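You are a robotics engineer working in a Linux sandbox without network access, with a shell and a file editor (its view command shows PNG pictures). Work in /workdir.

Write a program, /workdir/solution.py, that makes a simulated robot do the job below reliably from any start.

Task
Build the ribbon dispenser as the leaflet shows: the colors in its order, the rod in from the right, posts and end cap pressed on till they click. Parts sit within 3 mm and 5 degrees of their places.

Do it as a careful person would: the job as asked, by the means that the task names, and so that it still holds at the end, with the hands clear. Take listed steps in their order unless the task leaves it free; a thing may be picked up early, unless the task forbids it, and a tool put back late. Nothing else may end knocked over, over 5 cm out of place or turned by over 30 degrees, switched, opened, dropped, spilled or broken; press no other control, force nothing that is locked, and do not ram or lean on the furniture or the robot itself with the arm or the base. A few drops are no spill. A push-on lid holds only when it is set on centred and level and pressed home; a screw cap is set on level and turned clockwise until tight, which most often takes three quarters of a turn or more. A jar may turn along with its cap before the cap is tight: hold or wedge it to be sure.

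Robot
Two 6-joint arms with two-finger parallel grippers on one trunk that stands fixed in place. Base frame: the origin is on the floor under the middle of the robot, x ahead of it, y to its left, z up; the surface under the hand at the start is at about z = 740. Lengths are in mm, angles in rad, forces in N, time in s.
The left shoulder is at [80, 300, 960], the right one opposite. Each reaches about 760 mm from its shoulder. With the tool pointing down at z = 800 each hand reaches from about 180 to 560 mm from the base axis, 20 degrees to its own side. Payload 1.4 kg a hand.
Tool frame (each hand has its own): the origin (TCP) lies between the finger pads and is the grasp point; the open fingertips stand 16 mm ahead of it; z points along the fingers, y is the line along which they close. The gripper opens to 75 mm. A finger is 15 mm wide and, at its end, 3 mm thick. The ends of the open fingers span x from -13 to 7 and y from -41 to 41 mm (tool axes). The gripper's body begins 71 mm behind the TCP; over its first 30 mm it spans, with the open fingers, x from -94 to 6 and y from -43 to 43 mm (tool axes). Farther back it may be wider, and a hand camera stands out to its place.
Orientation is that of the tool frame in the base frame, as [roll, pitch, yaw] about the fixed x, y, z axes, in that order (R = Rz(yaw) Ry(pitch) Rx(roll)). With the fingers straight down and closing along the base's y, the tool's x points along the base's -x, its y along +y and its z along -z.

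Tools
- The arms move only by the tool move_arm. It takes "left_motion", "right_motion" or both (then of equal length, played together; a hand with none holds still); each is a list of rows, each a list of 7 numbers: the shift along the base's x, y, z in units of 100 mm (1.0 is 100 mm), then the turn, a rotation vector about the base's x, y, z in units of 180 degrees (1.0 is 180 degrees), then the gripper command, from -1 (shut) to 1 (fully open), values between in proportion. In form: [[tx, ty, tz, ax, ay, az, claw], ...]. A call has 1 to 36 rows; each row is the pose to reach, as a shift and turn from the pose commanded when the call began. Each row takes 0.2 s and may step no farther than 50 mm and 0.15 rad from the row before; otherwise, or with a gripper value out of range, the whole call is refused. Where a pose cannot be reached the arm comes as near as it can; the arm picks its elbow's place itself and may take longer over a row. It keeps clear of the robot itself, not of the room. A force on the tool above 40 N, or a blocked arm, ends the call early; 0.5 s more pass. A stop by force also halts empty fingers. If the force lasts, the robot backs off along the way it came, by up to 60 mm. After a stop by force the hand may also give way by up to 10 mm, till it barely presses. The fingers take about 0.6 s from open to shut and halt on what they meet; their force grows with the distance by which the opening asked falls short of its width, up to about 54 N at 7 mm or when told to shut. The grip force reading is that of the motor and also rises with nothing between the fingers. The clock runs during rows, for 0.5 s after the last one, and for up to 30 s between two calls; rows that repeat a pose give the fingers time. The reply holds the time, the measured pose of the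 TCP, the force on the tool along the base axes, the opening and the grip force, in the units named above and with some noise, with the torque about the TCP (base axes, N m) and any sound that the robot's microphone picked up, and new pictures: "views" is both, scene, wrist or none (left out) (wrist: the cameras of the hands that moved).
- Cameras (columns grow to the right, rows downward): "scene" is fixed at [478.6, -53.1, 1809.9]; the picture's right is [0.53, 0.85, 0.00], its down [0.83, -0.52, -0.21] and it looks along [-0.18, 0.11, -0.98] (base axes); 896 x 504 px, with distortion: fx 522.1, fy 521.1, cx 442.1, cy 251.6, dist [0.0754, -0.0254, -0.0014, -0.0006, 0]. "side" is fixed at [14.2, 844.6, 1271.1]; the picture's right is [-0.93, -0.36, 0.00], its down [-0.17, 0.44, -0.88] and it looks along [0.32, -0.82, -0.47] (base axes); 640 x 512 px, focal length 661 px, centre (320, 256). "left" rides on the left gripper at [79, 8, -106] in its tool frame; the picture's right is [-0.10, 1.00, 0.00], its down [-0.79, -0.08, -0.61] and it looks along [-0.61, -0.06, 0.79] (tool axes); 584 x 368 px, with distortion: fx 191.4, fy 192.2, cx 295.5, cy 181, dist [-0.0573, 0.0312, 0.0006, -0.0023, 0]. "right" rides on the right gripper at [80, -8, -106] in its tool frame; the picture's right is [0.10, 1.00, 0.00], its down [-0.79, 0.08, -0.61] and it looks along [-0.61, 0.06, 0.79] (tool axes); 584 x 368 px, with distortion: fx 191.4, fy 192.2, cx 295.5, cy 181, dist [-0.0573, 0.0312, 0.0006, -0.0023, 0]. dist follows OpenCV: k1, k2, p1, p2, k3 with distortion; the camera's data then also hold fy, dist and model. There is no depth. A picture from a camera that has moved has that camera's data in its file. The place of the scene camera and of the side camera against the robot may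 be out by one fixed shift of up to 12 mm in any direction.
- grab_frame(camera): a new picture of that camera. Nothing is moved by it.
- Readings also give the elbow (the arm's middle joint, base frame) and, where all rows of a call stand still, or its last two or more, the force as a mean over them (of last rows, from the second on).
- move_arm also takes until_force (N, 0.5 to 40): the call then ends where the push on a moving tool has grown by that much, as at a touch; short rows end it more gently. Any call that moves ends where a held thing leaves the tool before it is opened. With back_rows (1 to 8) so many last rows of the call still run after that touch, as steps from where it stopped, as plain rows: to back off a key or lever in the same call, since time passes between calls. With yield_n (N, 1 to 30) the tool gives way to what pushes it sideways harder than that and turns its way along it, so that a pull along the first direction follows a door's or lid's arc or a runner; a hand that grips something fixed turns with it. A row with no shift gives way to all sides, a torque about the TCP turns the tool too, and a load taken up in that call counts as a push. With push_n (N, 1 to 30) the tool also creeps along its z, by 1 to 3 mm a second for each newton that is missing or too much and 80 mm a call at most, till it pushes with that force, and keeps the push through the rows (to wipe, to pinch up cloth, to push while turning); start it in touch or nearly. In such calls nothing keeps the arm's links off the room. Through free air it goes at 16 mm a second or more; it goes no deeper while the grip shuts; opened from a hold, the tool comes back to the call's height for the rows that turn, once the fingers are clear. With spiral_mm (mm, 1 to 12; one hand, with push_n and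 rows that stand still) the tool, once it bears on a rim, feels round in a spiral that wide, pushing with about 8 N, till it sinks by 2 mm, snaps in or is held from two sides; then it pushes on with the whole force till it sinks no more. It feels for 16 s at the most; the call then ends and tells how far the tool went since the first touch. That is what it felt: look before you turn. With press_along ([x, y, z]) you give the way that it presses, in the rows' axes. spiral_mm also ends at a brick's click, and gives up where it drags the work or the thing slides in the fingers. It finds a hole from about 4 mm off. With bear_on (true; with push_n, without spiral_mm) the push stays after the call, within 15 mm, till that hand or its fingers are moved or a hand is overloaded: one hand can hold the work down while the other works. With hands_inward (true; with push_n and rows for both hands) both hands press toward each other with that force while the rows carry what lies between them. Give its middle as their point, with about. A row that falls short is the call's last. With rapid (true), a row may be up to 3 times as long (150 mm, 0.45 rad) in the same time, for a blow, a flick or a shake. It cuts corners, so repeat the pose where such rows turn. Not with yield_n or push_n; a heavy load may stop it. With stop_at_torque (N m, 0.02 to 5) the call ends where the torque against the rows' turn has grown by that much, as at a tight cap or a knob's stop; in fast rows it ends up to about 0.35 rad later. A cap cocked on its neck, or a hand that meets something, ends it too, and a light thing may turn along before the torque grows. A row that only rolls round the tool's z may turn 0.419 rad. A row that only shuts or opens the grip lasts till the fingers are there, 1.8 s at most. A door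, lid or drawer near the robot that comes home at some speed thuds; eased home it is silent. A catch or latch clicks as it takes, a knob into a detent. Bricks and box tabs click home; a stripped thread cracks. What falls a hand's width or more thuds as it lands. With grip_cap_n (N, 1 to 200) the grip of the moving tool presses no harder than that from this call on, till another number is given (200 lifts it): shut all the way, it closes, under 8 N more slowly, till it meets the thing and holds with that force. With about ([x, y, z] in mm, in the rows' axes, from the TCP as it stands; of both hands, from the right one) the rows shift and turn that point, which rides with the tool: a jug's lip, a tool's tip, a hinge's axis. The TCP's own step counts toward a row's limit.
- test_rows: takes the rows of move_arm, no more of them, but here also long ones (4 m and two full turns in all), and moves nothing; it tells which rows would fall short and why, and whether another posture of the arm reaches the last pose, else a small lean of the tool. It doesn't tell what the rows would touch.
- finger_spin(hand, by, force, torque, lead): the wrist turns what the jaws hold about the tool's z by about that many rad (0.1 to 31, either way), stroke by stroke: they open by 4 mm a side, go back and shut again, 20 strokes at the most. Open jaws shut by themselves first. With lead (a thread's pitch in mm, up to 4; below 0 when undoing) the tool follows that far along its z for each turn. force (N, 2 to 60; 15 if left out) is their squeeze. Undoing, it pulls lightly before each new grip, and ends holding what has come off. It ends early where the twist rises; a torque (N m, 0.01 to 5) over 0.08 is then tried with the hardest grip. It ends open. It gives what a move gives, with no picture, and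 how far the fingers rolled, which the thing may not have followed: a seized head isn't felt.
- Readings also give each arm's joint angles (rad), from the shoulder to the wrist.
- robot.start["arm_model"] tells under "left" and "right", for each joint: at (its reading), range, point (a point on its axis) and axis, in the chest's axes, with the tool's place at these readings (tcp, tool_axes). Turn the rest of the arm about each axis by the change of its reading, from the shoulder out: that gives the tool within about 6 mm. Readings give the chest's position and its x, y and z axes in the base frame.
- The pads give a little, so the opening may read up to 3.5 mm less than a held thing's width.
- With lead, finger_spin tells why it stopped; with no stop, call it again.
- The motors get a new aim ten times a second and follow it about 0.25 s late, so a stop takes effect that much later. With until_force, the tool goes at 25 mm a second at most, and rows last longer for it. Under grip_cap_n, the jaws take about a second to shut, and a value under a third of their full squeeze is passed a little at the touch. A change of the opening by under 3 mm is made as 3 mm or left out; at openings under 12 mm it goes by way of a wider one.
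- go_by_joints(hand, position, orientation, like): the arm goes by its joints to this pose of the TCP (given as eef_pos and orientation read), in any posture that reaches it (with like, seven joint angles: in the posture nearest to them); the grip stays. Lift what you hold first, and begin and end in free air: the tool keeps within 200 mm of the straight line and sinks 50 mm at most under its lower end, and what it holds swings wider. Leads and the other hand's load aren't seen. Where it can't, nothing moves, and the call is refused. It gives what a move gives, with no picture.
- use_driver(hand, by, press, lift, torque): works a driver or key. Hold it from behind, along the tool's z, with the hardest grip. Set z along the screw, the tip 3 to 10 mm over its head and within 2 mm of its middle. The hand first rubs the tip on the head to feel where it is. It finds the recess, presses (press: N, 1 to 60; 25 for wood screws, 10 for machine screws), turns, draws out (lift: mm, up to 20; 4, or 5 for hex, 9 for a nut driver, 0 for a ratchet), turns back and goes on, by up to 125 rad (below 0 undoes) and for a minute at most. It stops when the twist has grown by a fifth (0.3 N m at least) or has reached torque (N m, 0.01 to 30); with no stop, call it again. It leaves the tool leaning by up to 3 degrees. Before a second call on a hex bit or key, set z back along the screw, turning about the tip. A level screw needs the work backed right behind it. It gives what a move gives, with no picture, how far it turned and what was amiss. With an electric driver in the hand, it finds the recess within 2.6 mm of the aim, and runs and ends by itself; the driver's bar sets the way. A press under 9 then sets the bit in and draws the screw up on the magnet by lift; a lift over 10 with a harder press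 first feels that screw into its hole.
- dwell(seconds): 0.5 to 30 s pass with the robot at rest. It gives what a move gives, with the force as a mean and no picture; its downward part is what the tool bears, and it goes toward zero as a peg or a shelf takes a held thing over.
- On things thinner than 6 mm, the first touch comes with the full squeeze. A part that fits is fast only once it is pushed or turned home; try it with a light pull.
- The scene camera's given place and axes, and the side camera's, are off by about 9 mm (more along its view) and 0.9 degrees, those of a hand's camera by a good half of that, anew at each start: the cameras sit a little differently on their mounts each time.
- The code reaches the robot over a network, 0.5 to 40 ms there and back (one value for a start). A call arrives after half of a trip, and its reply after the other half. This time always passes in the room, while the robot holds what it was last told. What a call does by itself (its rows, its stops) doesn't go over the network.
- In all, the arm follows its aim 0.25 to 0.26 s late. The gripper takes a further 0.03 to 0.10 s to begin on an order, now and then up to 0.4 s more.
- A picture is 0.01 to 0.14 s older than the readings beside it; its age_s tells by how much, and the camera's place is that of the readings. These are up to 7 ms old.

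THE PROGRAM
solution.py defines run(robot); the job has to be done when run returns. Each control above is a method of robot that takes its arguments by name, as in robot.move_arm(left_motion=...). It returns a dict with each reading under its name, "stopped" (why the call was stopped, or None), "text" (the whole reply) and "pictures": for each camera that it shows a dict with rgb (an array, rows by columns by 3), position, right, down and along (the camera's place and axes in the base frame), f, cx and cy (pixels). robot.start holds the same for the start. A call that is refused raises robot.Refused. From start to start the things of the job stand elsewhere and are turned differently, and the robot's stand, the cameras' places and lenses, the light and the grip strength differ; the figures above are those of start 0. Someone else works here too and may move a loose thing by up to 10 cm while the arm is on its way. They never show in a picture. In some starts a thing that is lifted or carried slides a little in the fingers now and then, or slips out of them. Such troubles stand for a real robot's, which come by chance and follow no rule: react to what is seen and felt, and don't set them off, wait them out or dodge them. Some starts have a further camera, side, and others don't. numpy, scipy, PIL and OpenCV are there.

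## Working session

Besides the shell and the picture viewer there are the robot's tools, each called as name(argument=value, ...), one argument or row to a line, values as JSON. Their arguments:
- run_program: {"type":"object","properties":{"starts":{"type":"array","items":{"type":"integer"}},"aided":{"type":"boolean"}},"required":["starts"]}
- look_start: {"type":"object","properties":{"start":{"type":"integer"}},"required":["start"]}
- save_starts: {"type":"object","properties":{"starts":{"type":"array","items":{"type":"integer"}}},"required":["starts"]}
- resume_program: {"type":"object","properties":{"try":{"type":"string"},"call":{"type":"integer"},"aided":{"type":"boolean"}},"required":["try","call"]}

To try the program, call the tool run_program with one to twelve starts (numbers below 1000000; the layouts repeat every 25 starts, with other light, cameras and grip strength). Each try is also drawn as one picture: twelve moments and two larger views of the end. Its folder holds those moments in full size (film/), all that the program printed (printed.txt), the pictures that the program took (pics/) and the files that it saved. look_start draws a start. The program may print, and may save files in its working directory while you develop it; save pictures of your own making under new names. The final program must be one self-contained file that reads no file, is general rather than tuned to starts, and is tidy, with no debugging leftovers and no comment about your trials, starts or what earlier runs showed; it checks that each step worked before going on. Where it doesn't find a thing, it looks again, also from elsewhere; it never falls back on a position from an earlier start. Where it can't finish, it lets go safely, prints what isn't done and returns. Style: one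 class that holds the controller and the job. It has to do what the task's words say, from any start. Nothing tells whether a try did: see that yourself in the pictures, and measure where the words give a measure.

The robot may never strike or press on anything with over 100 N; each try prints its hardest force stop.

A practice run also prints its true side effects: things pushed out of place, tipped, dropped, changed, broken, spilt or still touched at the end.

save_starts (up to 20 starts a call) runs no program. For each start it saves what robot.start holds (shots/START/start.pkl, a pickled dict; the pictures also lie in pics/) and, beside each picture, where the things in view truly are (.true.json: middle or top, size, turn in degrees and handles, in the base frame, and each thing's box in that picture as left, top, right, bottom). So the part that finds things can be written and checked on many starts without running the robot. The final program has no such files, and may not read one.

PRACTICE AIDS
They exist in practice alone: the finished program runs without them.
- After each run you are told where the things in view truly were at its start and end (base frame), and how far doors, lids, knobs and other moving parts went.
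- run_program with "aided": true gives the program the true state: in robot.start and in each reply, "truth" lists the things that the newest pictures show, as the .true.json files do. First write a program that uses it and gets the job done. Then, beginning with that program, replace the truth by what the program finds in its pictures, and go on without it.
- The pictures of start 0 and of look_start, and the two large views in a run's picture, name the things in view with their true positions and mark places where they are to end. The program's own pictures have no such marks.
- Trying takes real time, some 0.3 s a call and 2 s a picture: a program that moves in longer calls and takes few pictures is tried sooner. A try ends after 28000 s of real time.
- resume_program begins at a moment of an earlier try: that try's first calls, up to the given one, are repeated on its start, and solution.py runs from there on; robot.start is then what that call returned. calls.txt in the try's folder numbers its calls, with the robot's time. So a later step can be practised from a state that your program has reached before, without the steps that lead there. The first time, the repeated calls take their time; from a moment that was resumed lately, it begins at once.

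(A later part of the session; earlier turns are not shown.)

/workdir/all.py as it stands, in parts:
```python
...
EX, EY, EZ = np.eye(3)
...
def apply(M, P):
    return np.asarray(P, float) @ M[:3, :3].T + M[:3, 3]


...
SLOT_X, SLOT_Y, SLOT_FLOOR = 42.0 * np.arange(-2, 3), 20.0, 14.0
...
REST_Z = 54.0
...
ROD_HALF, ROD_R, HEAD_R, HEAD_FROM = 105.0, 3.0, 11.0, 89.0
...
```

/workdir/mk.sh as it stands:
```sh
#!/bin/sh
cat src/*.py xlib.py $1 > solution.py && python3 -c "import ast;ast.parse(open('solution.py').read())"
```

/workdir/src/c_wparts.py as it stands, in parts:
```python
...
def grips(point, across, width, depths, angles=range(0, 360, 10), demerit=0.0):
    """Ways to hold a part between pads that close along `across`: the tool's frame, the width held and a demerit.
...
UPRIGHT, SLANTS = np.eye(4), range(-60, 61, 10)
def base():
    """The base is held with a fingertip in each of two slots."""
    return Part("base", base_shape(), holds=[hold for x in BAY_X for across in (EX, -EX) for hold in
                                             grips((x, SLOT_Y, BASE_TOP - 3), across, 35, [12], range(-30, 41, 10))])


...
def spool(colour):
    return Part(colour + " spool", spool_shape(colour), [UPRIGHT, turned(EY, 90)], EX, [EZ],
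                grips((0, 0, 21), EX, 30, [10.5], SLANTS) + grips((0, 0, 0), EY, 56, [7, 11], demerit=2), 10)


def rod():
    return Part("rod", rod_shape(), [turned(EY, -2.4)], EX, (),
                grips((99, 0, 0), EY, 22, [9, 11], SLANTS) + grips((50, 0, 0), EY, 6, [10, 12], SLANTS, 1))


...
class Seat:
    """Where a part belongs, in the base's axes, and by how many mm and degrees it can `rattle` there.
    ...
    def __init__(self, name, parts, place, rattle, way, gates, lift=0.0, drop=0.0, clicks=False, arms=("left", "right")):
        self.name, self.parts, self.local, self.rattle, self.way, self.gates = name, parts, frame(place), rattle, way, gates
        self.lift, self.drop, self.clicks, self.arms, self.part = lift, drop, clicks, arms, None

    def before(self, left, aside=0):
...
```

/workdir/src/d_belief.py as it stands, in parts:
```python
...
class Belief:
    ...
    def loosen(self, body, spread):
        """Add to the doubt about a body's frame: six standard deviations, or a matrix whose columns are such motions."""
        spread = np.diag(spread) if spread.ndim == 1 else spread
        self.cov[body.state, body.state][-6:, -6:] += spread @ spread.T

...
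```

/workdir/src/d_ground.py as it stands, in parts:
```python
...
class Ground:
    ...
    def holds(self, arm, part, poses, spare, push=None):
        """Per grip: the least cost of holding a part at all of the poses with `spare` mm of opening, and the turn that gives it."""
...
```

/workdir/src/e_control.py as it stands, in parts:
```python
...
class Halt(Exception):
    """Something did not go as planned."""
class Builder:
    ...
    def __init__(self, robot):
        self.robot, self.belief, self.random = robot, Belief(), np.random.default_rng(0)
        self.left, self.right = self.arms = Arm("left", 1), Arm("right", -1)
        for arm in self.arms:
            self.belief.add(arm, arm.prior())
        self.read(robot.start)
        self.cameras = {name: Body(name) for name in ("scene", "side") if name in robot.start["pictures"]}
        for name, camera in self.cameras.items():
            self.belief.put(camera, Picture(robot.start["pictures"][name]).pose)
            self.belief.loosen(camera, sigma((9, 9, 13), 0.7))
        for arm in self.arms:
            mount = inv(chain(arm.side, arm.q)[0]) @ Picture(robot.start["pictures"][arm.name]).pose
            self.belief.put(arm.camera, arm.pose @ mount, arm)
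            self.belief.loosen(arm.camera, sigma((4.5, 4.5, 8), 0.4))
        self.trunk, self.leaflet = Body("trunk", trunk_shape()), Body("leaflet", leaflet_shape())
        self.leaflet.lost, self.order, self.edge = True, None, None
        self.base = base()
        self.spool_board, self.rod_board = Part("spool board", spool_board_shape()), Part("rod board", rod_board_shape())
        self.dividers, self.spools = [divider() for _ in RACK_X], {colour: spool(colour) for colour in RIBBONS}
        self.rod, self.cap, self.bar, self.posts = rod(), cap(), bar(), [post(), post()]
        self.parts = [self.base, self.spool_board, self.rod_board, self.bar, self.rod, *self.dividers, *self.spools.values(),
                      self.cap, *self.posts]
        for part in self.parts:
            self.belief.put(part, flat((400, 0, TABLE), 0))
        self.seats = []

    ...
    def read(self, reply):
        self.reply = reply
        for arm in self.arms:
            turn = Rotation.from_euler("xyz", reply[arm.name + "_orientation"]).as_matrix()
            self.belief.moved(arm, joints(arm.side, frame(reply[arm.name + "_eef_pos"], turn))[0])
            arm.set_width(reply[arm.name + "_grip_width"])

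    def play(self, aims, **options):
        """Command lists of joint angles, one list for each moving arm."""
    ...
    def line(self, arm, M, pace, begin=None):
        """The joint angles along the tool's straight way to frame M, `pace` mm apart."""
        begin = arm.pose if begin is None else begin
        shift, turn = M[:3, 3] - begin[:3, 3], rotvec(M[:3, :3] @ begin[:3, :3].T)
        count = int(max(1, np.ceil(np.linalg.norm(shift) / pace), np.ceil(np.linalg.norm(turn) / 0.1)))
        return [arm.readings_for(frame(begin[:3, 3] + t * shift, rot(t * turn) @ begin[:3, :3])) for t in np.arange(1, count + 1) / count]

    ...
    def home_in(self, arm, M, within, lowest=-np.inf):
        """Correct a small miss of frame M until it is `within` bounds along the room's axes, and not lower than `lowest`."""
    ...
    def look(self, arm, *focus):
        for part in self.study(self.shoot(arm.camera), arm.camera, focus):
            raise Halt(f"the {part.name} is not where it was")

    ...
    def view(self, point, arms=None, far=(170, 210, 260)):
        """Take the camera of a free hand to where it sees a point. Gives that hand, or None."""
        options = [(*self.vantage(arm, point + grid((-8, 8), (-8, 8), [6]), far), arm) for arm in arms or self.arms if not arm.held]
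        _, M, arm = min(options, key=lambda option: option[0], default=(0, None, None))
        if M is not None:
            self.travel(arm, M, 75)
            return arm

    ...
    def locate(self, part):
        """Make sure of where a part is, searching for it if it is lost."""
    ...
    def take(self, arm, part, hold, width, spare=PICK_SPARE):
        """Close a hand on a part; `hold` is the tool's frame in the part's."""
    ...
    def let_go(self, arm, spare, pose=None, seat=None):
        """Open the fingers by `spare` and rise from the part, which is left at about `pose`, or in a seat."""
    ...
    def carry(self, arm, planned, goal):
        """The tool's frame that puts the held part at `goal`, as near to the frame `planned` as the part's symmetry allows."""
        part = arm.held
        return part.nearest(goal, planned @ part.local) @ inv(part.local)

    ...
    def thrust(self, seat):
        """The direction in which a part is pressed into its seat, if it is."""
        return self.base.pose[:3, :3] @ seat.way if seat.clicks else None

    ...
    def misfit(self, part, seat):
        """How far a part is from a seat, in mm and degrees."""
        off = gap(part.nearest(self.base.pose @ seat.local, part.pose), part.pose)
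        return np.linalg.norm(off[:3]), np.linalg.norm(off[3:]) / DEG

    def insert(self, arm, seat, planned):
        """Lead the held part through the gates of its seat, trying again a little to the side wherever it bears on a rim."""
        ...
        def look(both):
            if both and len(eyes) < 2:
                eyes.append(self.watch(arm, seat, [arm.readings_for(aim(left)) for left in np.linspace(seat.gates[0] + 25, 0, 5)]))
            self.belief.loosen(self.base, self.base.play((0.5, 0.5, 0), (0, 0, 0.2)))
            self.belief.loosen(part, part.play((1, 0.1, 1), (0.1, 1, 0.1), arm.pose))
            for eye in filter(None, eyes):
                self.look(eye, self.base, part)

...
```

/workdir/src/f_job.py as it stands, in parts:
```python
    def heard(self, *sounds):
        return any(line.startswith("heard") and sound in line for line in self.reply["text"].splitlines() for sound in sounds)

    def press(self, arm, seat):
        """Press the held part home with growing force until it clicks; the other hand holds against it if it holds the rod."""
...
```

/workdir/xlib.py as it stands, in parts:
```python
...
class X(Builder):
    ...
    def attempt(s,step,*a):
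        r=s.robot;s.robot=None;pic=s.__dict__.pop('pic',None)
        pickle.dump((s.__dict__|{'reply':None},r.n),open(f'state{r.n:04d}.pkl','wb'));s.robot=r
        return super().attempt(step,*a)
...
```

```bash
cd /workdir && cat src/f_job.py xlib.py off.py
```

```text
    def heard(self, *sounds):
        return any(line.startswith("heard") and sound in line for line in self.reply["text"].splitlines() for sound in sounds)

    def press(self, arm, seat):
        """Press the held part home with growing force until it clicks; the other hand holds against it if it holds the rod."""
        way, other, clicked = self.thrust(seat), self.other(arm), False

        def push(force):
            self.push({arm: way * force} | ({other: -way * (force + 1.5)} if other.held else {}))

        for force in range(4, 33, 4):
            push(force)
            if clicked := self.heard("snap", "click"):
                break
        push(0)
        return clicked

    # ------------------------------------------------------------ the job

    def site(self):
        """Where the base is to stand: facing the robot, near both arms, with room to be turned."""
        spots = grid(np.arange(self.edge + 65, 620, 4), np.arange(-160, 240, 4))
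        cramp = np.maximum(np.hypot(*BASE_HALF) + 14 - self.ground(self.base).space(spots), 0)
        return flat((*spots[np.argmin(np.linalg.norm(spots - (390, 10), axis=1) + 12 * cramp)], TABLE), -np.pi / 2)

    def place_base(self):
        """Slide the base to its site, then turn it there, with new grips as the arms' reach asks for them."""
        for _ in range(6):
            self.locate(self.base)
            site, now = self.site(), self.base.pose
            shift, turn = site[:3, 3] - now[:3, 3], wrap(yaw_of(site) - yaw_of(now))
            if np.linalg.norm(shift) < 25 and abs(turn) < 7 * DEG:
                return
            slide = [shifted(now, t * shift) for t in spaced(0, 1, 20 / np.linalg.norm(shift))[1:]] if np.linalg.norm(shift) > 10 else []
            swing = [(slide or [now])[-1] @ turned(EZ, angle) for angle in spaced(0, turn / DEG, 12)[1:]]
            ground, options = self.ground(self.base), []
            for arm in self.arms:
                costs = np.array([ground.costs(arm, pose @ self.base.grips, 35, 39) for pose in [now] + slide + swing])
                for hold, cost in zip(self.base.grips, costs.T):
                    steps = int(np.cumprod(np.isfinite(cost)).sum())
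                    if steps > 1:
                        options.append((cost[:steps].mean() + cost[0] - steps, steps - 1, arm, hold))
            if not options:
                raise Halt("no hand can move the base")
            _, steps, arm, hold = min(options, key=lambda option: option[0])
            self.take(arm, self.base, hold, 35, 4)
            for poses in (slide[:steps], swing[:max(steps - len(slide), 0)]):
                self.drag(arm, [pose @ hold for pose in poses])
            self.let_go(arm, 4, flat((*self.base.place[:2], TABLE), yaw_of(self.base.pose)))
            self.look(arm, self.base)
        raise Halt("the base could not be brought to face the robot")

    def drag(self, arm, frames):
        """Move a hand that holds the base through the frames, with the pull that the base's friction is felt to take."""
        last = arm.pose
        for M in frames + frames[-1:]:
            self.play({arm: self.lead(arm, self.line(arm, M, 10, last))})
            arm.load = -np.r_[self.reply[arm.name + "_contact_force"], self.reply[arm.name + "_torque"]] * (1, 1, 0, 0, 0, 1)
            last = M
            if np.linalg.norm(arm.load[:3]) > 22:
                raise Halt("the base sticks")
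        if frames:
            self.relax(arm)

    def lay_out(self):
        """The seats of the parts, in the leaflet's order."""
        self.seats = (
            [Seat("divider", self.dividers, (x, SLOT_Y, SLOT_FLOOR + DIVIDER_HALF[2]), (0.3, 0.5), -EZ, [BASE_TOP - SLOT_FLOOR]) for x in SLOT_X]
            + [Seat(colour + " spool", [self.spools[colour]], (x, SLOT_Y, REST_Z), ((2, 0.4, 0.3), 1), -EZ, [47], drop=9.5)
               for colour, x in zip(self.order, BAY_X)]
            + [Seat("rod", [self.rod], (-2, SLOT_Y, REST_Z), ((1.5, 0.4, 0.2), 0.15), -EX, list(SLOT_X[::-1] + ROD_HALF + 2), 1.5, arms=["right"]),
               Seat("end cap", [self.cap], (-102.5, SLOT_Y, REST_Z), ((1.5, 0.5, 0.4), 0.5), EX, [13.5], 0.7, clicks=True, arms=["left"])]
            + [Seat("post", self.posts, (x, PEG_Y, BASE_TOP + POST_HALF), ((0.2, 0.2, 0.8), 0.5), -EZ, [PEG_TOP - BASE_TOP], clicks=True)
               for x in PEG_X]
            + [Seat("bar", [self.bar], (0, PEG_Y, BASE_TOP + POST_HALF + POST_SHOULDER + BAR_HALF[2]), (0.5, 0.5), -EZ, [10])])

    def back_rod(self, seat):
        """Hold the rod by its head, lightly pushed home, to take the push on the end cap."""
        arm, way = self.right, -self.thrust(seat)
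        cost, turn = self.ground(self.rod).holds(arm, self.rod, [self.rod.pose], self.FREE_SPARE + 4, way)
        j = np.argmin(cost + 99 * self.rod.demerits)
        if np.isinf(cost[j]):
            raise Halt("the rod's head is out of reach")
        self.take(arm, self.rod, self.rod.turns[turn[j]] @ self.rod.grips[j], 2 * HEAD_R, self.FREE_SPARE + 4)
        self.push({arm: 3 * way})

    def fit(self, seat):
        """Bring a part to its seat, put it in, and see that it sits."""
        self.locate(self.base)
        spare = [part for part in seat.parts if all(part is not other.part for other in self.seats)]
        part = min(spare, key=lambda part: (part.lost, np.linalg.norm(part.place - apply(self.base.pose, seat.local[:3, 3]))))
        arm, hold, width, planned = self.prepare(part, seat)
        other, engaged, on_base = self.other(arm), self.engaged(part, seat), inv(self.base.pose) @ planned
        self.take(arm, part, hold, width, self.FREE_SPARE if engaged else self.PICK_SPARE)
        if not engaged:
            self.rise(arm)
            self.travel(arm, self.carry(arm, planned, self.course(seat)[0]))
            self.look(arm, self.base, part)
            if np.linalg.norm((self.base.pose @ on_base - planned)[:3, 3]) > 20:
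                raise Halt("the base has been moved")
            if not seat.way[2]:
                self.glide(arm, self.carry(arm, planned, self.course(seat)[0]), 10)
        if part is self.cap:
            self.back_rod(seat)
        self.insert(arm, seat, planned)
        clicked = not seat.clicks or self.press(arm, seat)
        self.let_go(arm, self.FREE_SPARE, seat=seat)
        if other.held:
            self.push({other: np.zeros(3)})
            self.let_go(other, self.FREE_SPARE, seat=self.seats[self.seats.index(seat) - 1])
        self.study(self.shoot(arm.camera), arm.camera, [self.base, part])
        self.locate(part)
        shift, turn = self.misfit(part, seat)
        if shift > 5 or turn > 8 or not clicked:
            raise Halt(f"the {part.name} does not sit right")
        seat.part = part

    def recover(self):
        """After a mishap: find out what the hands still hold, put it down, and get them into free air."""
        for arm in self.arms:
            part = arm.held
            if part and arm.width < 1.5:
                arm.held, part.lost = None, True
                self.belief.put(part, part.pose)
            if arm.astray:
                self.glide(arm, shifted(self.above(arm, arm.pose, self.ground()), 15 * EZ), 10, False)
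                self.jump(arm, arm.q)
            if arm.held:
                self.rise(arm)
                ground = self.ground()
                rests = ground.rests(part, self.spots())
                tools = (rests[:, None] @ part.turns @ inv(part.local)).reshape(-1, 4, 4)
                k = np.argmin(ground.costs(arm, tools, round(arm.width), round(arm.width) + self.PICK_SPARE))
                self.set_down(arm, tools[k], rests[k // len(part.turns)])

    def attempt(self, step, *arguments):
        """Do a step, trying again after each mishap."""
        for _ in range(6):
            try:
                self.recover()
                return step(*arguments)
            except Halt as mishap:
                trouble = mishap
        raise trouble

    def build(self):
        for arm in self.arms:
            self.jump(arm, arm.readings_for(self.parking(arm)))
        self.survey()
        self.lay_out()
        self.assemble()

    def assemble(self):
        if not any(seat.part for seat in self.seats):
            self.attempt(self.place_base)
        for seat in self.seats:
            if not seat.part:
                if self.rod in seat.parts:
                    for post, peg in zip(self.posts, self.seats[-3:-1]):
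                        self.attempt(self.prepare, post, peg)
                self.attempt(self.fit, seat)
        for arm in self.arms:
            self.park(arm)


import pickle,time,traceback,os,glob,sys,builtins
np.set_printoptions(precision=1,suppress=True,linewidth=170)
LOG=open('log.txt','w')
def say(*a): print(*a,file=LOG,flush=True)
def d6(d): return np.r_[d[:3],d[3:]/DEG]
def overlay(pic,E,k=2):
    im=cv2.resize(pic.rgb[...,::-1].astype(np.uint8),None,fx=k,fy=k,interpolation=cv2.INTER_CUBIC)
    o,s=E.match(np.zeros(len(E.pixel)),1.0)
    for p,ss in zip(E.pixel,s):
        q=(p+.5)*k-.5
        cv2.circle(im,tuple(np.round(q*16).astype(int)),14,(0,255,0) if ss>.5 else (0,200,255) if ss>.15 else (0,0,255),-1,cv2.LINE_AA,4)
    return im
class Spy:
    def __init__(s,r): s.r=r;s.start=r.start;s.n=0;s.note(r.start.get('truth') or []);s.Refused=r.Refused
    def note(s,T):
        old=s.__dict__.setdefault('seen',{})
        for t in T:
            c=np.array(t['centre']);L=old.setdefault(t['name'],[])
            if not any(np.abs(c-p).max()<1.5 for p in L):
                if s.n>12 and 'divider' not in t['name']: say('        truth',t['name'],c.astype(int).tolist(),t['yaw'],t['tilt'])
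                L.append(c)
    def __getattr__(s,name):
        def call(**k):
            r=getattr(s.r,name)(**k);s.n+=1
            if r.get('truth'): s.note(r['truth'])
            odd=[l for l in r['text'].split('\n') if name!='grab_frame' and not l.startswith(('left_','right_','time_s','chest','left joints','right joints','truth')) and l.strip()]
            if odd: say('   !',s.n,' | '.join(odd)[:300])
            return r
        return call
def nm(o):
    if isinstance(o,(Body,Seat)): return o.name
    if isinstance(o,np.ndarray) and o.shape==(4,4):
        return '<%d %d %d|yaw %d lean %d side %d>'%(*o[:3,3],np.arctan2(-o[0,1],o[1,1])/DEG,np.arctan2(-o[2,0],-o[2,2])/DEG,np.arcsin(np.clip(o[2,1],-1,1))/DEG)
    if isinstance(o,(float,np.floating)): return '%.1f'%o
    if isinstance(o,(tuple,list)): return '('+' '.join(map(nm,o[:6]))+')'
    if isinstance(o,np.ndarray) and o.size>6 or isinstance(o,(Picture,dict)): return '.'
    return str(o)
SC=[]
def spy_see(f):
    def g(self,picture,camera,bodies,scene,*a,**k):
        r=f(self,picture,camera,bodies,scene,*a,**k)
        if r[1]>=FEW_EDGES and 'limit' not in k: SC.append(f'{bodies[0].name[:4]}{r[0]*10:.0f}')
        return r
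    return g
Belief.see=spy_see(Belief.see)
class X(Builder):
    shots=0
    def shoot(s,camera):
        s.shots+=1;s.pic=(super().shoot(camera),camera);return s.pic[0]
    def dump(s,picture,camera):
        sc=s.scene();E=Edges(picture,camera.pose,[b for b in sc if b.state is not None and b not in s.arms and b is not s.leaflet]+list(s.left.fingers),sc);E.search(3)
        cv2.imwrite(f'v{s.shots:03d}.jpg',overlay(picture,E))
    def study(s,picture,camera,focus=()):
        SC.clear();r=super().study(picture,camera,focus);s.dump(picture,camera)
        say(f'    v{s.shots} {camera.name[0]} [{",".join(p.name[:4] for p in focus)}]',' '.join(SC),'MISSED '+r[0].name if r else '');return r
    def merit(s,picture,camera,part,share,count):
        r=super().merit(picture,camera,part,share,count);s.merits.append((round(r),round(share*10),round(count)));return r
    merits=[]
    def find(s,picture,camera,part,*a):
        t=time.process_time();r=super().find(picture,camera,part,*a);s.dump(picture,camera)
        say(f'    v{s.shots} find',part.name,r,part.place,'z',part.pose[:3,2].round(2).tolist(),'x',part.pose[:3,0].round(2).tolist(),'%.1fs'%(time.process_time()-t),sorted(set(s.merits))[::-1][:3],[round(v) for v in a if v<1e4]);s.merits.clear();return r
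    def offset(s,part,seat):
        r=super().offset(part,seat)
        if part.parent in s.arms and sys._getframe(1).f_code.co_name=='insert' and getattr(s,'lastoff',0)!=r[0]: s.lastoff=r[0];say('      off %.1f'%r[0],r[1],'F',np.array(s.reply[part.parent.name+'_contact_force']))
        return r
    def misfit(s,part,seat):
        if sys._getframe(1).f_code.co_name=='engaged': return super().misfit(part,seat)
        H=s.base.pose@seat.local;G=part.nearest(H,part.pose);Rb=s.base.pose[:3,:3]
        say('    misfit',seat.name,Rb.T@(part.place-H[:3,3]),Rb.T@rotvec(part.pose[:3,:3]@G[:3,:3].T)/DEG,'doubt',d6(s.belief.doubt(part,s.base)))
        return super().misfit(part,seat)
    def grip(s,arm,o):
        super().grip(arm,o)
        if o==0: say('    shut',arm.width,s.reply[arm.name+'_grip_force'])
    def play(s,aims,**k):
        super().play(aims,**k)
        if sys._getframe(1).f_code.co_name in('push','drag'): say('      ',[(a.name[0],a.place.round(1).tolist(),s.reply[a.name+'_contact_force'],s.reply[a.name+'_torque']) for a in aims])
    def attempt(s,step,*a):
        r=s.robot;s.robot=None;pic=s.__dict__.pop('pic',None)
        pickle.dump((s.__dict__|{'reply':None},r.n),open(f'state{r.n:04d}.pkl','wb'));s.robot=r
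        return super().attempt(step,*a)
def traced(name):
    f=getattr(X,name)
    def g(s,*a,**k):
        t=time.process_time()
        if name not in('plan','misfit','site','vantage'): say(f'{s.robot.n} {s.reply["time_s"]:.0f}s {name}',*map(nm,a))
        try: r=f(s,*a,**k)
        except Halt as e:
            if name in('fit','place_base','recover','prepare'): say('HALT',e)
            raise
        if name in('plan','misfit','site','vantage'): say(f'  {name} ->',nm(r),'%.1fs'%(time.process_time()-t))
        return r
    setattr(X,name,g)
for n in 'fit place_base prepare take set_down insert press park plan site vantage'.split(): traced(n)
def run(robot):
    import types
    m=types.ModuleType(__name__);m.__dict__.update(globals());sys.modules[__name__]=m
    if robot.start['time_s']>0:
        x=X.__new__(X);src=open('/workdir/resume.txt').read().strip();d,n=pickle.load(open(src,'rb'));x.__dict__.update(d);x.robot=Spy(robot);x.robot.n=n;x.reply=robot.start
        say('resumed',src)
        for p in x.parts:
            f={'base':base,'divider':divider,'rod':rod,'end cap':cap,'post':post,'bar':bar}.get(p.name) or (p.name.endswith(' spool') and (lambda:spool(p.name.split()[0])))
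            if f: p.__dict__.update({k:v for k,v in vars(f()).items() if k not in('parent','local','state','lost','sure') and (k not in vars(p) or k not in ('seen',))})
        for p in x.parts[1:3]: p.level=True
        for a in x.arms: a.__dict__.update({k:v for k,v in vars(Arm(a.name,a.side)).items() if k not in vars(a)})
        old=[s.part for s in x.seats];x.lay_out()
        for s,p in zip(x.seats,old): s.part=p
    else: x=X(Spy(robot))
    try:
        if robot.start['time_s']>0: x.assemble()
        else: x.build()
    except Exception: say(traceback.format_exc()[-900:]);print(traceback.format_exc()[-150:])
    [s.part and x.misfit(s.part,s) for s in x.seats];say('END',sum(bool(s.part) for s in x.seats),x.shots,'pictures, cpu',time.process_time())
"""offline: load a state pickle with the current code"""
import sys,types,pickle,os,glob,time
code=''.join(open(f).read() for f in sorted(glob.glob('/workdir/src/*.py')))
m=types.ModuleType('<run_path>');exec(compile(code,'all.py','exec'),m.__dict__);sys.modules['<run_path>']=m
open('/workdir/all.py','w').write(code)
globals().update({k:v for k,v in m.__dict__.items() if not k.startswith('__')})
np.set_printoptions(precision=2,suppress=True,linewidth=170)
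def nm(o):
    return '<%d %d %d|yaw %d lean %d side %d>'%(*o[:3,3],np.arctan2(-o[0,1],o[1,1])/DEG,np.arctan2(-o[2,0],-o[2,2])/DEG,np.arcsin(np.clip(o[2,1],-1,1))/DEG)
def load(path):
    x=Builder.__new__(Builder);d,n=pickle.load(open(path,'rb'));x.__dict__.update(d)
    for p in x.parts:
        f={'base':base,'divider':divider,'rod':rod,'end cap':cap,'post':post,'bar':bar}.get(p.name) or (p.name.endswith(' spool') and (lambda:spool(p.name.split()[0])))
        if f: p.__dict__.update({k:v for k,v in vars(f()).items() if k not in('parent','local','state','lost','sure')})
    for p in x.parts[1:3]: p.level=True
    for a in x.arms: a.__dict__.update({k:v for k,v in vars(Arm(a.name,a.side)).items() if k not in vars(a)})
    old=[s.part for s in x.seats];x.lay_out()
    for s,p in zip(x.seats,old): s.part=p
    return x
```

```bash
cd /workdir && python3 - <<'E'
import re
def sub(f,a,b):
    s=open(f).read(); assert s.count(a)==1,(f,a,s.count(a)); open(f,'w').write(s.replace(a,b))
sub('src/c_wparts.py','''grips((0, 0, 21), EX, 30, [10.5], SLANTS) + grips((0, 0, 0), EY, 56, [7, 11], demerit=2), 10)''',
'''grips((0, 0, 21), EX, 30, [10.5], SLANTS) + grips((0, 0, 0), EY, 56, [7, 11], demerit=2)
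                + grips((0, 0, 26), EX, 30, [14], range(-30, 31, 10), 12), 10)''')
sub('src/c_wparts.py','''        self.lift, self.drop, self.clicks, self.arms, self.part = lift, drop, clicks, arms, None
''','''        self.lift, self.drop, self.clicks, self.arms = lift, drop, clicks, arms
        self.part, self.clicked = None, False
''')
sub('src/e_control.py','''        self.reply = reply
        for arm''','''        self.reply = reply
        self.clicked |= any(line.startswith("heard") and ("snap" in line or "click" in line) for line in reply.get("text", "").splitlines())
        for arm''')
sub('src/e_control.py','''        self.read(robot.start)
''','''        self.clicked = False
        self.read(robot.start)
''')
s=open('src/f_job.py').read()
a=s.index('    def heard(');b=s.index('    # ------------------------------------------------------------ the job')
s=s[:a]+'''    def press(self, arm, seat):
        """Press the held part home with growing force until it clicks; the other hand holds against it if it holds the rod."""
        way, other = self.thrust(seat), self.other(arm)

        def push(force):
            self.push({arm: way * force} | ({other: -way * (force + 1.5)} if other.held else {}))

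        for force in range(4, 33, 4):
            push(force)
            if self.clicked:
                break
        push(0)

'''+s[b:]
s=s.replace('''        self.insert(arm, seat, planned)
        clicked = not seat.clicks or self.press(arm, seat)
''','''        self.clicked = engaged and seat.clicked
        self.insert(arm, seat, planned)
        if seat.clicks:
            self.press(arm, seat)
            seat.clicked = self.clicked
''').replace('''        if shift > 5 or turn > 8 or not clicked:
''','''        if shift > 2.5 + np.max(seat.rattle[0]) or turn > 6 or seat.clicks and not seat.clicked:
''')
s=s.replace('''    def recover(self):''','''    def inspect(self):
        """Look at the dispenser from both sides. Gives the seats whose parts do not sit well within the tolerance."""
        self.locate(self.base)
        for seat in self.seats:
            self.belief.loosen(seat.part, seat.part.play(*seat.rattle, self.base.pose @ seat.local))
        for arm in self.arms:
            if self.view(apply(self.base.pose, (-50 * arm.side, SLOT_Y, 82)), [arm]):
                self.look(arm, self.base, *(seat.part for seat in self.seats))
        return [seat for seat in self.seats if np.any(np.greater(self.misfit(seat.part, seat), (1.8, 3.5)))]

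    def adjust(self, seat):
        """Take a part where it sits and ease it to the middle of its play."""
        part, ground = seat.part, self.ground(seat.part)
        self.locate(part)
        options = []
        for arm in self.arms:
            cost, turn = ground.holds(arm, part, [part.pose], self.FREE_SPARE)
            j = np.argmin(cost + part.demerits)
            options.append((cost[j] + part.demerits[j], arm, part.turns[turn[j]] @ part.grips[j], part.widths[j]))
        cost, arm, hold, width = min(options, key=lambda option: option[0])
        if np.isinf(cost):
            raise Halt(f"the {part.name} is out of reach")
        self.take(arm, part, hold, width, self.FREE_SPARE)
        home = self.carry(arm, arm.pose, self.base.pose @ seat.local)
        self.home_in(arm, home, (1.5, 0.7, 2.5))
        self.let_go(arm, self.FREE_SPARE, seat=seat)
        self.look(arm, self.base, part)

    def recover(self):''')
s=s.replace('''                self.attempt(self.fit, seat)
        for arm''','''                self.attempt(self.fit, seat)
        for _ in range(3):
            loose = self.attempt(self.inspect)
            for seat in loose:
                if seat.part is not self.cap:
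                    self.attempt(self.adjust, seat)
            if not loose:
                break
        for arm''')
s=s.replace('Seat("rod", [self.rod], (-2, SLOT_Y, REST_Z)','Seat("rod", [self.rod], (-1, SLOT_Y, REST_Z)').replace('list(SLOT_X[::-1] + ROD_HALF + 2)','list(SLOT_X[::-1] + ROD_HALF + 1)').replace('(-102.5, SLOT_Y, REST_Z)','(-102, SLOT_Y, REST_Z)').replace('EX, [13.5], 0.7','EX, [14], 0.7')
open('src/f_job.py','w').write(s)
sub('xlib.py',"'fit place_base prepare","'fit inspect adjust place_base prepare")
sub('xlib.py',"if name in('fit','place_base','recover','prepare')","if name in('fit','place_base','recover','prepare','inspect','adjust')")
sub('xlib.py',"x.reply=robot.start\n","x.reply=robot.start;x.clicked=False\n")
E
./mk.sh
```

```text
(no output)
```

run_program(
  starts=[8,17],
  aided=true,
)

```text
start 8: the program ran to its end; ended at 582 s after 329 calls; force stops 0; side effects: none; picture: runs/018_start8/film.png
truly, at the start (base frame, mm): dispenser base middle [360.0, 51.0, 758.0], turned 89.0 degrees; white divider middle [291.0, 472.0, 779.0], turned -85.0 degrees; white divider middle [296.0, 426.0, 779.0], turned -85.0 degrees; white divider middle [300.0, 380.0, 779.0], turned -85.0 degrees; white divider middle [304.0, 334.0, 779.0], turned -85.0 degrees; white divider middle [309.0, 289.0, 779.0], turned -85.0 degrees; pink ribbon spool middle [419.0, 359.0, 776.0], turned 5.0 degrees; green ribbon spool middle [425.0, 296.0, 776.0], turned 5.0 degrees; yellow ribbon spool middle [406.0, 487.0, 776.0], turned 5.0 degrees; purple ribbon spool middle [412.0, 423.0, 776.0], turned 5.0 degrees; spool rod middle [479.0, -227.0, 764.0], turned 177.0 degrees; dark guide bar middle [414.0, -222.0, 760.0], turned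 -93.0 degrees; rod end cap middle [334.0, -293.0, 759.0], turned -3.0 degrees; brass guide post middle [310.0, -131.0, 756.0], turned -23.0 degrees; brass guide post middle [327.0, -238.0, 756.0], turned -147.0 degrees; spool board middle [355.0, 386.0, 750.0], turned -85.0 degrees
truly, at the end (base frame, mm): dispenser base middle [396.0, 70.0, 758.0], turned -85.0 degrees; white divider middle [424.0, -10.0, 785.0], turned -85.0 degrees; white divider middle [420.0, 30.0, 785.0], turned -85.0 degrees; white divider middle [416.0, 72.0, 785.0], turned -85.0 degrees; white divider middle [412.0, 114.0, 785.0], turned -85.0 degrees; white divider middle [409.0, 155.0, 785.0], turned -85.0 degrees; pink ribbon spool middle [410.0, 136.0, 794.0], turned 6.0 degrees; green ribbon spool middle [413.0, 93.0, 794.0], turned 5.0 degrees; yellow ribbon spool middle [417.0, 50.0, 794.0], turned 5.0 degrees; purple ribbon spool middle [421.0, 12.0, 794.0], turned 5.0 degrees; spool rod middle [263.0, -191.0, 748.0], turned 12.0 degrees; dark guide bar middle [414.0, -222.0, 760.0], turned -93.0 degrees; rod end cap middle [336.0, -293.0, 759.0], turned 177.0 degrees; brass guide post middle [289.0, 99.0, 755.0], turned -110.0 degrees; brass guide post middle [346.0, 10.0, 781.0], turned 155.0 degrees; spool board middle [355.0, 386.0, 750.0], turned -85.0 degrees
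ion.py", line 1627, in plan
    raise Halt(f"no hand can bring the {part.name} to its place")
<run_path>.Halt: no hand can bring the rod to its place

start 17: the program ran to its end; ended at 695 s after 420 calls; force stops 0; side effects: none; picture: runs/018_start17/film.png
truly, at the start (base frame, mm): dispenser base middle [563.0, 12.0, 758.0], turned -7.0 degrees; white divider middle [486.0, 416.0, 779.0], turned -99.0 degrees; white divider middle [479.0, 370.0, 779.0], turned -99.0 degrees; white divider middle [471.0, 325.0, 779.0], turned -99.0 degrees; white divider middle [464.0, 279.0, 779.0], turned -99.0 degrees; white divider middle [456.0, 234.0, 779.0], turned -99.0 degrees; pink ribbon spool middle [580.0, 274.0, 776.0], turned -9.0 degrees; green ribbon spool middle [570.0, 211.0, 776.0], turned -9.0 degrees; yellow ribbon spool middle [601.0, 401.0, 776.0], turned -9.0 degrees; purple ribbon spool middle [591.0, 337.0, 776.0], turned -9.0 degrees; spool rod middle [627.0, -227.0, 764.0], turned -157.0 degrees; dark guide bar middle [567.0, -251.0, 760.0], turned -67.0 degrees; rod end cap middle [526.0, -350.0, 759.0], turned 23.0 degrees; brass guide post middle [482.0, -249.0, 756.0], turned -42.0 degrees; brass guide post middle [534.0, -282.0, 756.0], turned -161.0 degrees; rod board middle [562.0, -253.0, 752.0], turned -67.0 degrees
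truly, at the end (base frame, mm): dispenser base middle [448.0, 11.0, 758.0], turned -82.0 degrees; white divider middle [479.0, -70.0, 785.0], turned -82.0 degrees; white divider middle [473.0, -28.0, 785.0], turned -82.0 degrees; white divider middle [467.0, 13.0, 785.0], turned -82.0 degrees; white divider middle [462.0, 55.0, 785.0], turned -82.0 degrees; white divider middle [456.0, 96.0, 785.0], turned -82.0 degrees; pink ribbon spool middle [460.0, 73.0, 794.0], turned -172.0 degrees; green ribbon spool middle [465.0, 34.0, 794.0], turned 8.0 degrees; yellow ribbon spool middle [470.0, -8.0, 794.0], turned -172.0 degrees; purple ribbon spool middle [477.0, -47.0, 794.0], turned -172.0 degrees; spool rod middle [467.0, 12.0, 794.0], turned -172.0 degrees; dark guide bar middle [400.0, 4.0, 791.0], turned -83.0 degrees; rod end cap middle [453.0, 112.0, 794.0], turned -172.0 degrees; brass guide post middle [389.0, 88.0, 781.0], turned 87.0 degrees; brass guide post middle [412.0, -79.0, 781.0], turned -88.0 degrees; rod board middle [563.0, -253.0, 752.0], turned -67.0 degrees
^^^^^^^
  File "solution.py", line 1848, in adjust
    raise Halt(f"the {part.name} is out of reach")
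<run_path>.Halt: the pink spool is out of reach
```

```bash
cd /workdir; cut -c1-170 runs/018_start8/log.txt | grep -v '^    v[0-9]* [lr] ' | grep -v '^       \[' | head -230
```

```text
2 4s park left
2 4s park right
    v1 find rod board True [ 415.5 -244.8  740. ] z [0.0, -0.0, 1.0] x [-0.06, -1.0, -0.0] 1.6s [(357, 9, 460), (164, 7, 463)] []
    v1 find spool board True [364.7 365.8 740. ] z [0.0, 0.0, 1.0] x [0.09, -1.0, 0.0] 2.1s [(387, 9, 496)] []
    v1 find base True [368.   30.4 740. ] z [0.0, 0.0, 1.0] x [0.02, 1.0, -0.0] 0.7s [(350, 9, 262), (237, 7, 265)] []
    v1 find post True [ 334.  -259.3  756.1] z [-0.91, -0.41, -0.0] x [0.0, 0.0, -1.0] 0.7s [(7, 7, 15), (6, 7, 13), (6, 7, 12)] []
    v1 find post True [ 318.4 -153.   756.2] z [0.97, -0.26, 0.0] x [0.0, 0.0, -1.0] 0.6s [(4, 7, 13), (3, 7, 7), (3, 6, 13)] []
  vantage -> (2.8 <341 -305 848|yaw 45 lean 14 side 0>) 0.0s
    v2 find rod board True [ 412.  -228.6  740. ] z [-0.0, 0.0, 1.0] x [-0.07, -1.0, 0.0] 0.9s [(309, 8, 470), (190, 8, 291)] [251, 30]
  vantage -> (2.7 <359 -67 817|yaw 90 lean 29 side 0>) 0.0s
    v3 find base False [364.8  45.3 740. ] z [0.0, -0.0, 1.0] x [0.02, 1.0, 0.0] 0.3s [(154, 8, 278), (153, 8, 280), (43, 6, 282)] [204, 30]
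  vantage -> (2.8 <314 323 870|yaw 45 lean 0 side 0>) 0.1s
    v4 find spool board True [356.7 382.7 740. ] z [0.0, 0.0, 1.0] x [0.09, -1.0, 0.0] 1.3s [(509, 8, 797), (252, 9, 316)] [332, 30]
  vantage -> (2.8 <285 107 845|yaw -45 lean 14 side 0>) 0.0s
9 25s park right
12 36s place_base
  site -> <391 48 740|yaw -90 lean -180 side 0> 0.0s
12 36s take left base <63 20 35|yaw -90 lean 0 side 0> 35 4
    shut 35.0 53.6
        truth dispenser base [366, 50, 758] 87.0 0
        truth dispenser base [374, 50, 758] 87.0 0
        truth dispenser base [377, 50, 758] 81.0 0
        truth dispenser base [390, 50, 758] 66.0 0
        truth dispenser base [395, 52, 758] 55.0 0
        truth dispenser base [403, 48, 758] 44.0 0
        truth dispenser leaflet [721, 150, 873] -83.0 0
        truth dispenser base [403, 44, 758] 32.0 0
        truth dispenser base [399, 42, 758] 21.0 0
        truth dispenser base [393, 42, 758] 8.0 0
        truth dispenser base [388, 46, 758] -2.0 0
        truth dispenser base [385, 52, 758] -17.0 0
        truth dispenser base [388, 56, 758] -29.0 0
        truth dispenser base [388, 53, 758] -40.0 0
        truth dispenser base [391, 55, 758] -53.0 0
        truth dispenser base [389, 60, 758] -65.0 0
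  site -> <391 48 740|yaw -90 lean -180 side 0> 0.0s
38 66s take left base <-63 20 35|yaw 90 lean 0 side 0> 35 4
    shut 34.9 54.2
        truth dispenser base [396, 60, 758] -85.0 0
  site -> <391 48 740|yaw -90 lean -180 side 0> 0.0s
52 90s fit divider
52 90s prepare divider divider
  plan -> (left <0 0 21|yaw 90 lean 0 side 0> 6 <413 141 806|yaw 3 lean 0 side 0> None) 0.0s
52 90s take left divider <0 0 21|yaw 90 lean 0 side 0> 6 16
    shut 5.4 54.1
59 101s insert left divider <413 141 806|yaw 3 lean 0 side 0>
      off 38.2 [-1.4  1.   0. ] F [-0.3  0.9 -0.9]
      off 18.1 [0.1 1.3 0. ] F [0.8 0.2 0.9]
      off 16.0 [0.3 1.1 0. ] F [ 0.2 -0.1  0.2]
      off 5.4 [ 0.2 -0.1  0. ] F [-0.3 -0.3 -0.1]
    misfit divider [ 0.4 -0.   0. ] [-0.   0.3 -0. ] doubt [0.2 0.3 0.3 0.5 0.4 0.3]
67 110s fit divider
67 110s prepare divider divider
  plan -> (left <0 0 21|yaw 90 lean 0 side 0> 6 <415 99 806|yaw 3 lean 0 side 0> None) 0.0s
67 110s take left divider <0 0 21|yaw 90 lean 0 side 0> 6 16
    shut 5.4 54.5
74 122s insert left divider <415 99 806|yaw 3 lean 0 side 0>
      off 38.4 [ 0.9 -0.8  0. ] F [ 0.8  0.1 -0.3]
      off 16.1 [0.4 0.  0. ] F [ 0.   0.5 -0.3]
      off 12.2 [-0.3 -1.3  0. ] F [ 0.2 -0.4  3.9]
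      off 14.3 [-0.8 -0.4  0. ] F [-0.1 -0.5 -0.3]
      off 6.0 [-0.6  0.3  0. ] F [-0.4  0.2  0.4]
    misfit divider [0.2 0.  0. ] [-0.   0.1  0. ] doubt [0.2 0.3 0.3 0.5 0.4 0.3]
84 132s fit divider
84 132s prepare divider divider
  plan -> (left <0 0 21|yaw 90 lean 0 side 0> 6 <418 57 805|yaw 3 lean 0 side 0> None) 0.0s
84 132s take left divider <0 0 21|yaw 90 lean 0 side 0> 6 16
    shut 5.4 54.3
91 145s insert left divider <418 57 805|yaw 3 lean 0 side 0>
      off 39.1 [-0.9 -0.7  0. ] F [1.7 0.1 0.9]
      off 16.4 [-0.6  0.2  0. ] F [ 0.2  0.4 -0.1]
      off 4.2 [-0.1  0.3  0. ] F [ 0.8  0.7 -0.4]
    misfit divider [ 0.6 -0.   0. ] [-0.   0.5  0. ] doubt [0.2 0.3 0.3 0.5 0.4 0.3]
98 153s fit divider
98 153s prepare divider divider
  plan -> (left <0 -1 20|yaw 90 lean 10 side 0> 6 <419 15 805|yaw 3 lean 10 side 0> None) 0.0s
98 153s take left divider <0 -1 20|yaw 90 lean 10 side 0> 6 16
    shut 5.4 54.4
106 168s insert left divider <419 15 805|yaw 3 lean 10 side 0>
      off 36.2 [ 0.8 -0.6  0. ] F [ 0.6 -0.6 -0.6]
      off 16.6 [-0.3 -0.1  0. ] F [0.4 0.1 0.9]
      off 5.5 [0.2 0.4 0. ] F [-0.3 -0.2  0.1]
    misfit divider [ 0.2 -0.  -0. ] [0.  0.2 0.1] doubt [0.2 0.3 0.3 0.5 0.4 0.3]
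113 176s fit divider
113 176s prepare divider divider
  plan -> (left <0 -1 20|yaw 90 lean 10 side 0> 6 <422 -26 805|yaw 3 lean 10 side 0> None) 0.0s
113 176s take left divider <0 -1 20|yaw 90 lean 10 side 0> 6 16
    shut 5.4 53.9
121 192s insert left divider <422 -26 805|yaw 3 lean 10 side 0>
      off 37.7 [-1.2  0.8  0. ] F [-0.7  0.3  0.7]
      off 16.1 [-0.4  0.6  0. ] F [ 0.2 -0.2  1.3]
      off 4.4 [ 0.1 -0.4  0. ] F [0.3 0.8 0.2]
    misfit divider [ 0.  -0.1 -0.1] [ 0.  -0.3 -0.1] doubt [0.2 0.3 0.3 0.5 0.3 0.3]
128 200s fit pink spool
128 200s prepare pink spool pink spool
  plan -> (left <0 4 30|yaw 90 lean 5 side 0> 30 <418 121 834|yaw 3 lean 5 side 0> None) 0.1s
128 200s take left pink spool <0 4 30|yaw 90 lean 5 side 0> 30 16
    shut 29.2 53.9
        truth pink ribbon spool [417, 359, 798] 3.0 90
        truth pink ribbon spool [410, 124, 858] -2.0 90
135 211s insert left pink spool <418 121 834|yaw 3 lean 5 side 0>
      off 63.5 [-0.1 -1.4  0. ] F [-0.6  0.8  0.2]
        truth pink ribbon spool [411, 125, 842] 14.0 90
      off 47.3 [-1.3 -1.5  0. ] F [-0.6  0.  -0.8]
        truth pink ribbon spool [412, 123, 842] 2.0 90
      off 47.7 [ 0.8 -0.5  0. ] F [-0.7 -0.1 -0.2]
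        truth pink ribbon spool [413, 124, 834] 5.0 90
      off 39.7 [-0.5  0.2  0. ] F [ 0.6  0.3 -0.5]
        truth pink ribbon spool [412, 125, 804] 9.0 90
        truth pink ribbon spool [412, 126, 794] 5.0 90
    misfit pink spool [-1.6 -0.4 -0.3] [-0.  -0.1  0.7] doubt [0.3 0.3 0.3 0.  0.6 0.5]
143 220s fit green spool
143 220s prepare green spool green spool
  plan -> (left <0 -6 30|yaw 90 lean 4 side 0> 30 <410 78 834|yaw 3 lean 5 side 0> None) 0.0s
143 220s take left green spool <0 -6 30|yaw 90 lean 4 side 0> 30 16
    shut 29.3 54.4
        truth green ribbon spool [423, 295, 800] 3.0 90
        truth green ribbon spool [413, 81, 865] 6.0 90
150 230s insert left green spool <410 78 834|yaw 3 lean 5 side 0>
      off 69.9 [ 0.9 -1.3  0. ] F [-0.9  1.3 -0.1]
        truth green ribbon spool [414, 84, 844] 21.0 89
      off 49.1 [-2.2  1.3  0. ] F [ 0.5 -0.1  0.3]
      off 48.5 [-1.3 -0.1  0. ] F [ 0.8  0.4 -0.4]
        truth green ribbon spool [414, 82, 836] 4.0 90
      off 40.9 [ 0.6 -0.1  0. ] F [-0.1 -0.1 -0.8]
        truth green ribbon spool [413, 82, 805] 4.0 90
        truth green ribbon spool [414, 82, 794] 4.0 90
    misfit green spool [-0.7 -0.6 -0.5] [-0.   0.5  0.1] doubt [0.4 0.3 0.3 0.  0.7 0.6]
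159 240s fit yellow spool
159 240s prepare yellow spool yellow spool
  plan -> (left <0 -6 30|yaw 90 lean 4 side 0> 30 <413 36 834|yaw 3 lean 5 side 0> None) 0.0s
159 240s take left yellow spool <0 -6 30|yaw 90 lean 4 side 0> 30 16
    shut 29.2 53.7
        truth yellow ribbon spool [407, 488, 800] 1.0 90
        truth yellow ribbon spool [416, 42, 866] 0.0 90
168 255s insert left yellow spool <413 36 834|yaw 3 lean 5 side 0>
      off 71.3 [-2.   0.1  0. ] F [-0.8  0.7 -0.2]
        truth yellow ribbon spool [416, 42, 847] 6.0 90
      off 51.4 [-1.1  0.6  0. ] F [-0.1  1.2  0. ]
        truth yellow ribbon spool [416, 42, 845] 17.0 89
      off 49.6 [-1.4 -0.1  0. ] F [ 0.2 -0.1 -0.2]
        truth yellow ribbon spool [417, 39, 837] 8.0 90
      off 41.2 [1.5 1.2 0. ] F [-0.9 -0.5 -0.2]
        truth yellow ribbon spool [417, 39, 806] 8.0 90
        truth yellow ribbon spool [417, 39, 804] 7.0 90
        truth yellow ribbon spool [417, 39, 794] 4.0 90
    misfit yellow spool [ 0.8  0.2 -0.5] [-0.   0.2  0.5] doubt [0.4 0.3 0.3 0.  0.6 0.5]
180 268s fit purple spool
180 268s prepare purple spool purple spool
  plan -> (left <0 -1 31|yaw 90 lean 10 side 0> 30 <420 -5 834|yaw 3 lean 10 side 0> None) 0.0s
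180 268s take left purple spool <0 -1 31|yaw 90 lean 10 side 0> 30 16
    shut 29.4 53.7
        truth purple ribbon spool [414, 424, 801] 2.0 90
        truth purple ribbon spool [417, -6, 867] 19.0 89
187 280s insert left purple spool <420 -5 834|yaw 3 lean 10 side 0>
      off 72.1 [ 4.2 -2.8  0. ] F [-0.3  1.  -0.6]
        truth purple ribbon spool [419, -2, 845] 25.0 89
      off 50.5 [ 0.7 -1.1  0. ] F [ 0.6 -1.3 -1.2]
      off 50.3 [-0.1  0.2  0. ] F [ 1.  -1.1  0. ]
        truth purple ribbon spool [420, 0, 834] 24.0 89
      off 39.6 [-1.1  0.2  0. ] F [-0.9 -0.5 -0.9]
        truth purple ribbon spool [421, -1, 806] 15.0 89
        truth purple ribbon spool [420, 1, 794] 3.0 90
    misfit purple spool [-2.4 -0.2 -0.3] [-0.   0.3 -0.6] doubt [0.4 0.3 0.3 0.  0.6 0.5]
195 290s prepare post post
  vantage -> (2.3 <306 -236 808|yaw -45 lean 42 side 0>) 0.0s
  vantage -> (2.1 <345 -250 810|yaw -45 lean 0 side 0>) 0.1s
    v47 find post False [ 328.6 -242.4  756.1] z [-0.91, -0.41, 0.0] x [-0.0, -0.0, -1.0] 0.4s [(20, 9, 28), (16, 8, 29)] [25, 30]
  plan -> (right <-10 0 1|yaw 180 lean -59 side 0> 16 <343 0 785|yaw 150 lean -40 side 0> <349 -3 781|yaw 0 lean -180 side 0>) 2.3s
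197 294s take right post <-10 0 1|yaw 180 lean -59 side 0> 16
    shut 14.6 53.9
        truth brass guide post [327, -236, 775] 113.0 90
202 306s set_down right <343 0 785|yaw 150 lean -40 side 0> <349 -3 781|yaw 0 lean -180 side 0>
202 306s park left
        truth brass guide post [352, -3, 799] 154.0 21
        truth brass guide post [349, -1, 783] 154.0 20
        truth brass guide post [345, 1, 781] 154.0 0
    v50 find post False [346.5  -2.4 781.1] z [-0.0, -0.0, 1.0] x [0.87, -0.5, 0.0] 0.5s [(4, 7, 13), (3, 6, 13)] [9, 30]
  plan -> (left <-3 -2 6|yaw 29 lean 19 side 0> 16 <340 135 787|yaw 18 lean 20 side 0> None) 0.0s
209 323s prepare post post
  vantage -> (2.7 <307 -114 808|yaw -105 lean 42 side 0>) 0.0s
  vantage -> (1.9 <310 -157 790|yaw 105 lean 0 side 0>) 0.0s
    v51 find post False [ 312.6 -136.1  756.5] z [0.93, -0.37, -0.01] x [-0.01, 0.0, -1.0] 0.4s [(17, 8, 28), (16, 8, 28), (15, 8, 28)] [25, 30]
  plan -> (right <-9 0 -1|yaw 0 lean 69 side 0> 16 <289 92 756|yaw 59 lean 50 side 0> <292 99 755|yaw 0 lean -180 side 0>) 2.9s
211 329s take right post <-9 0 -1|yaw 0 lean 69 side 0> 16
        truth brass guide post [310, -133, 756] -93.0 93
    shut 14.8 54.3
        truth brass guide post [309, -133, 769] -91.0 93
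216 344s set_down right <289 92 756|yaw 59 lean 50 side 0> <292 99 755|yaw 0 lean -180 side 0>
        truth brass guide post [293, 103, 770] -112.0 23
        truth brass guide post [292, 104, 757] -111.0 23
        truth brass guide post [289, 99, 755] -110.0 0
    v54 find post False [289.9  96.4 754.9] z [0.01, 0.0, 1.0] x [0.5, 0.87, -0.01] 0.4s [(29, 9, 37), (28, 9, 37), (7, 6, 30)] [42, 30]
  plan -> (left <0 1 4|yaw -105 lean 10 side 0> 16 <357 -28 785|yaw -131 lean 9 side 0> None) 0.1s
222 356s fit rod
222 356s prepare rod rod
  plan -> (right <100 0 8|yaw 0 lean -10 side 0> 22 <425 -41 804|yaw -86 lean -10 side 0> None) 0.0s
222 356s take right rod <100 0 8|yaw 0 lean -10 side 0> 22 16
        truth rod end cap [336, -293, 759] 177.0 90
    shut 20.4 53.9
        truth spool rod [479, -226, 777] 176.0 90
        truth spool rod [429, -154, 791] -177.0 90
        truth spool rod [429, -157, 788] -162.0 92
231 374s insert right rod <425 -41 804|yaw -86 lean -10 side 0>
      off 216.0 [ 0.  -1.5 -3.9] F [ 0.6 -0.8 -0.5]
        truth spool rod [430, -147, 790] -162.0 92
  vantage -> (inf None) 0.1s
        truth spool rod [430, -136, 785] -149.0 95
      off 194.2 [ 0.  -0.4  6.1] F [ 1.2 -0.7 -0.8]
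        truth spool rod [430, -136, 782] -142.0 97
      off 193.5 [0.  0.5 0. ] F [ 0.2  0.2 -1.2]
        truth spool rod [429, -129, 782] -141.0 97
      off 186.4 [ 0.   0.3 -1. ] F [-1.2 -1.3 -0.4]
        truth dispenser base [396, 70, 758] -85.0 0
        truth pink ribbon spool [410, 136, 794] 6.0 90
        truth green ribbon spool [413, 93, 794] 5.0 90
        truth yellow ribbon spool [417, 50, 794] 5.0 90
        truth purple ribbon spool [421, 12, 794] 0.0 90
        truth spool rod [429, -119, 780] -146.0 96
        truth brass guide post [346, 10, 781] 155.0 0
      off 173.7 [  0.    2.9 -23.6] F [ 0.4 -8.1  1.7]
      off 173.7 [  0.    1.6 -23.8] F [-0.1 -4.8 -0.3]
      off 173.6 [  0.    1.7 -23.8] F [ 0.7 -6.   0. ]
      off 173.9 [  0.    2.6 -23.6] F [-1.3 -7.2  0.5]
      off 174.0 [  0.    2.7 -23.5] F [ 0.6 -4.6  1. ]
      off 174.0 [  0.    2.8 -23.3] F [ 0.3 -5.  -0.8]
      off 173.7 [  0.    3.3 -23.6] F [-0.3 -8.   0.2]
      off 174.0 [  0.    2.3 -23.7] F [ 0.9 -5.6  0.2]
      off 173.9 [  0.    2.1 -23.2] F [ 1.7 -5.8  0.6]
      off 173.5 [  0.    2.5 -24.4] F [-0.7 -7.4  1. ]
```

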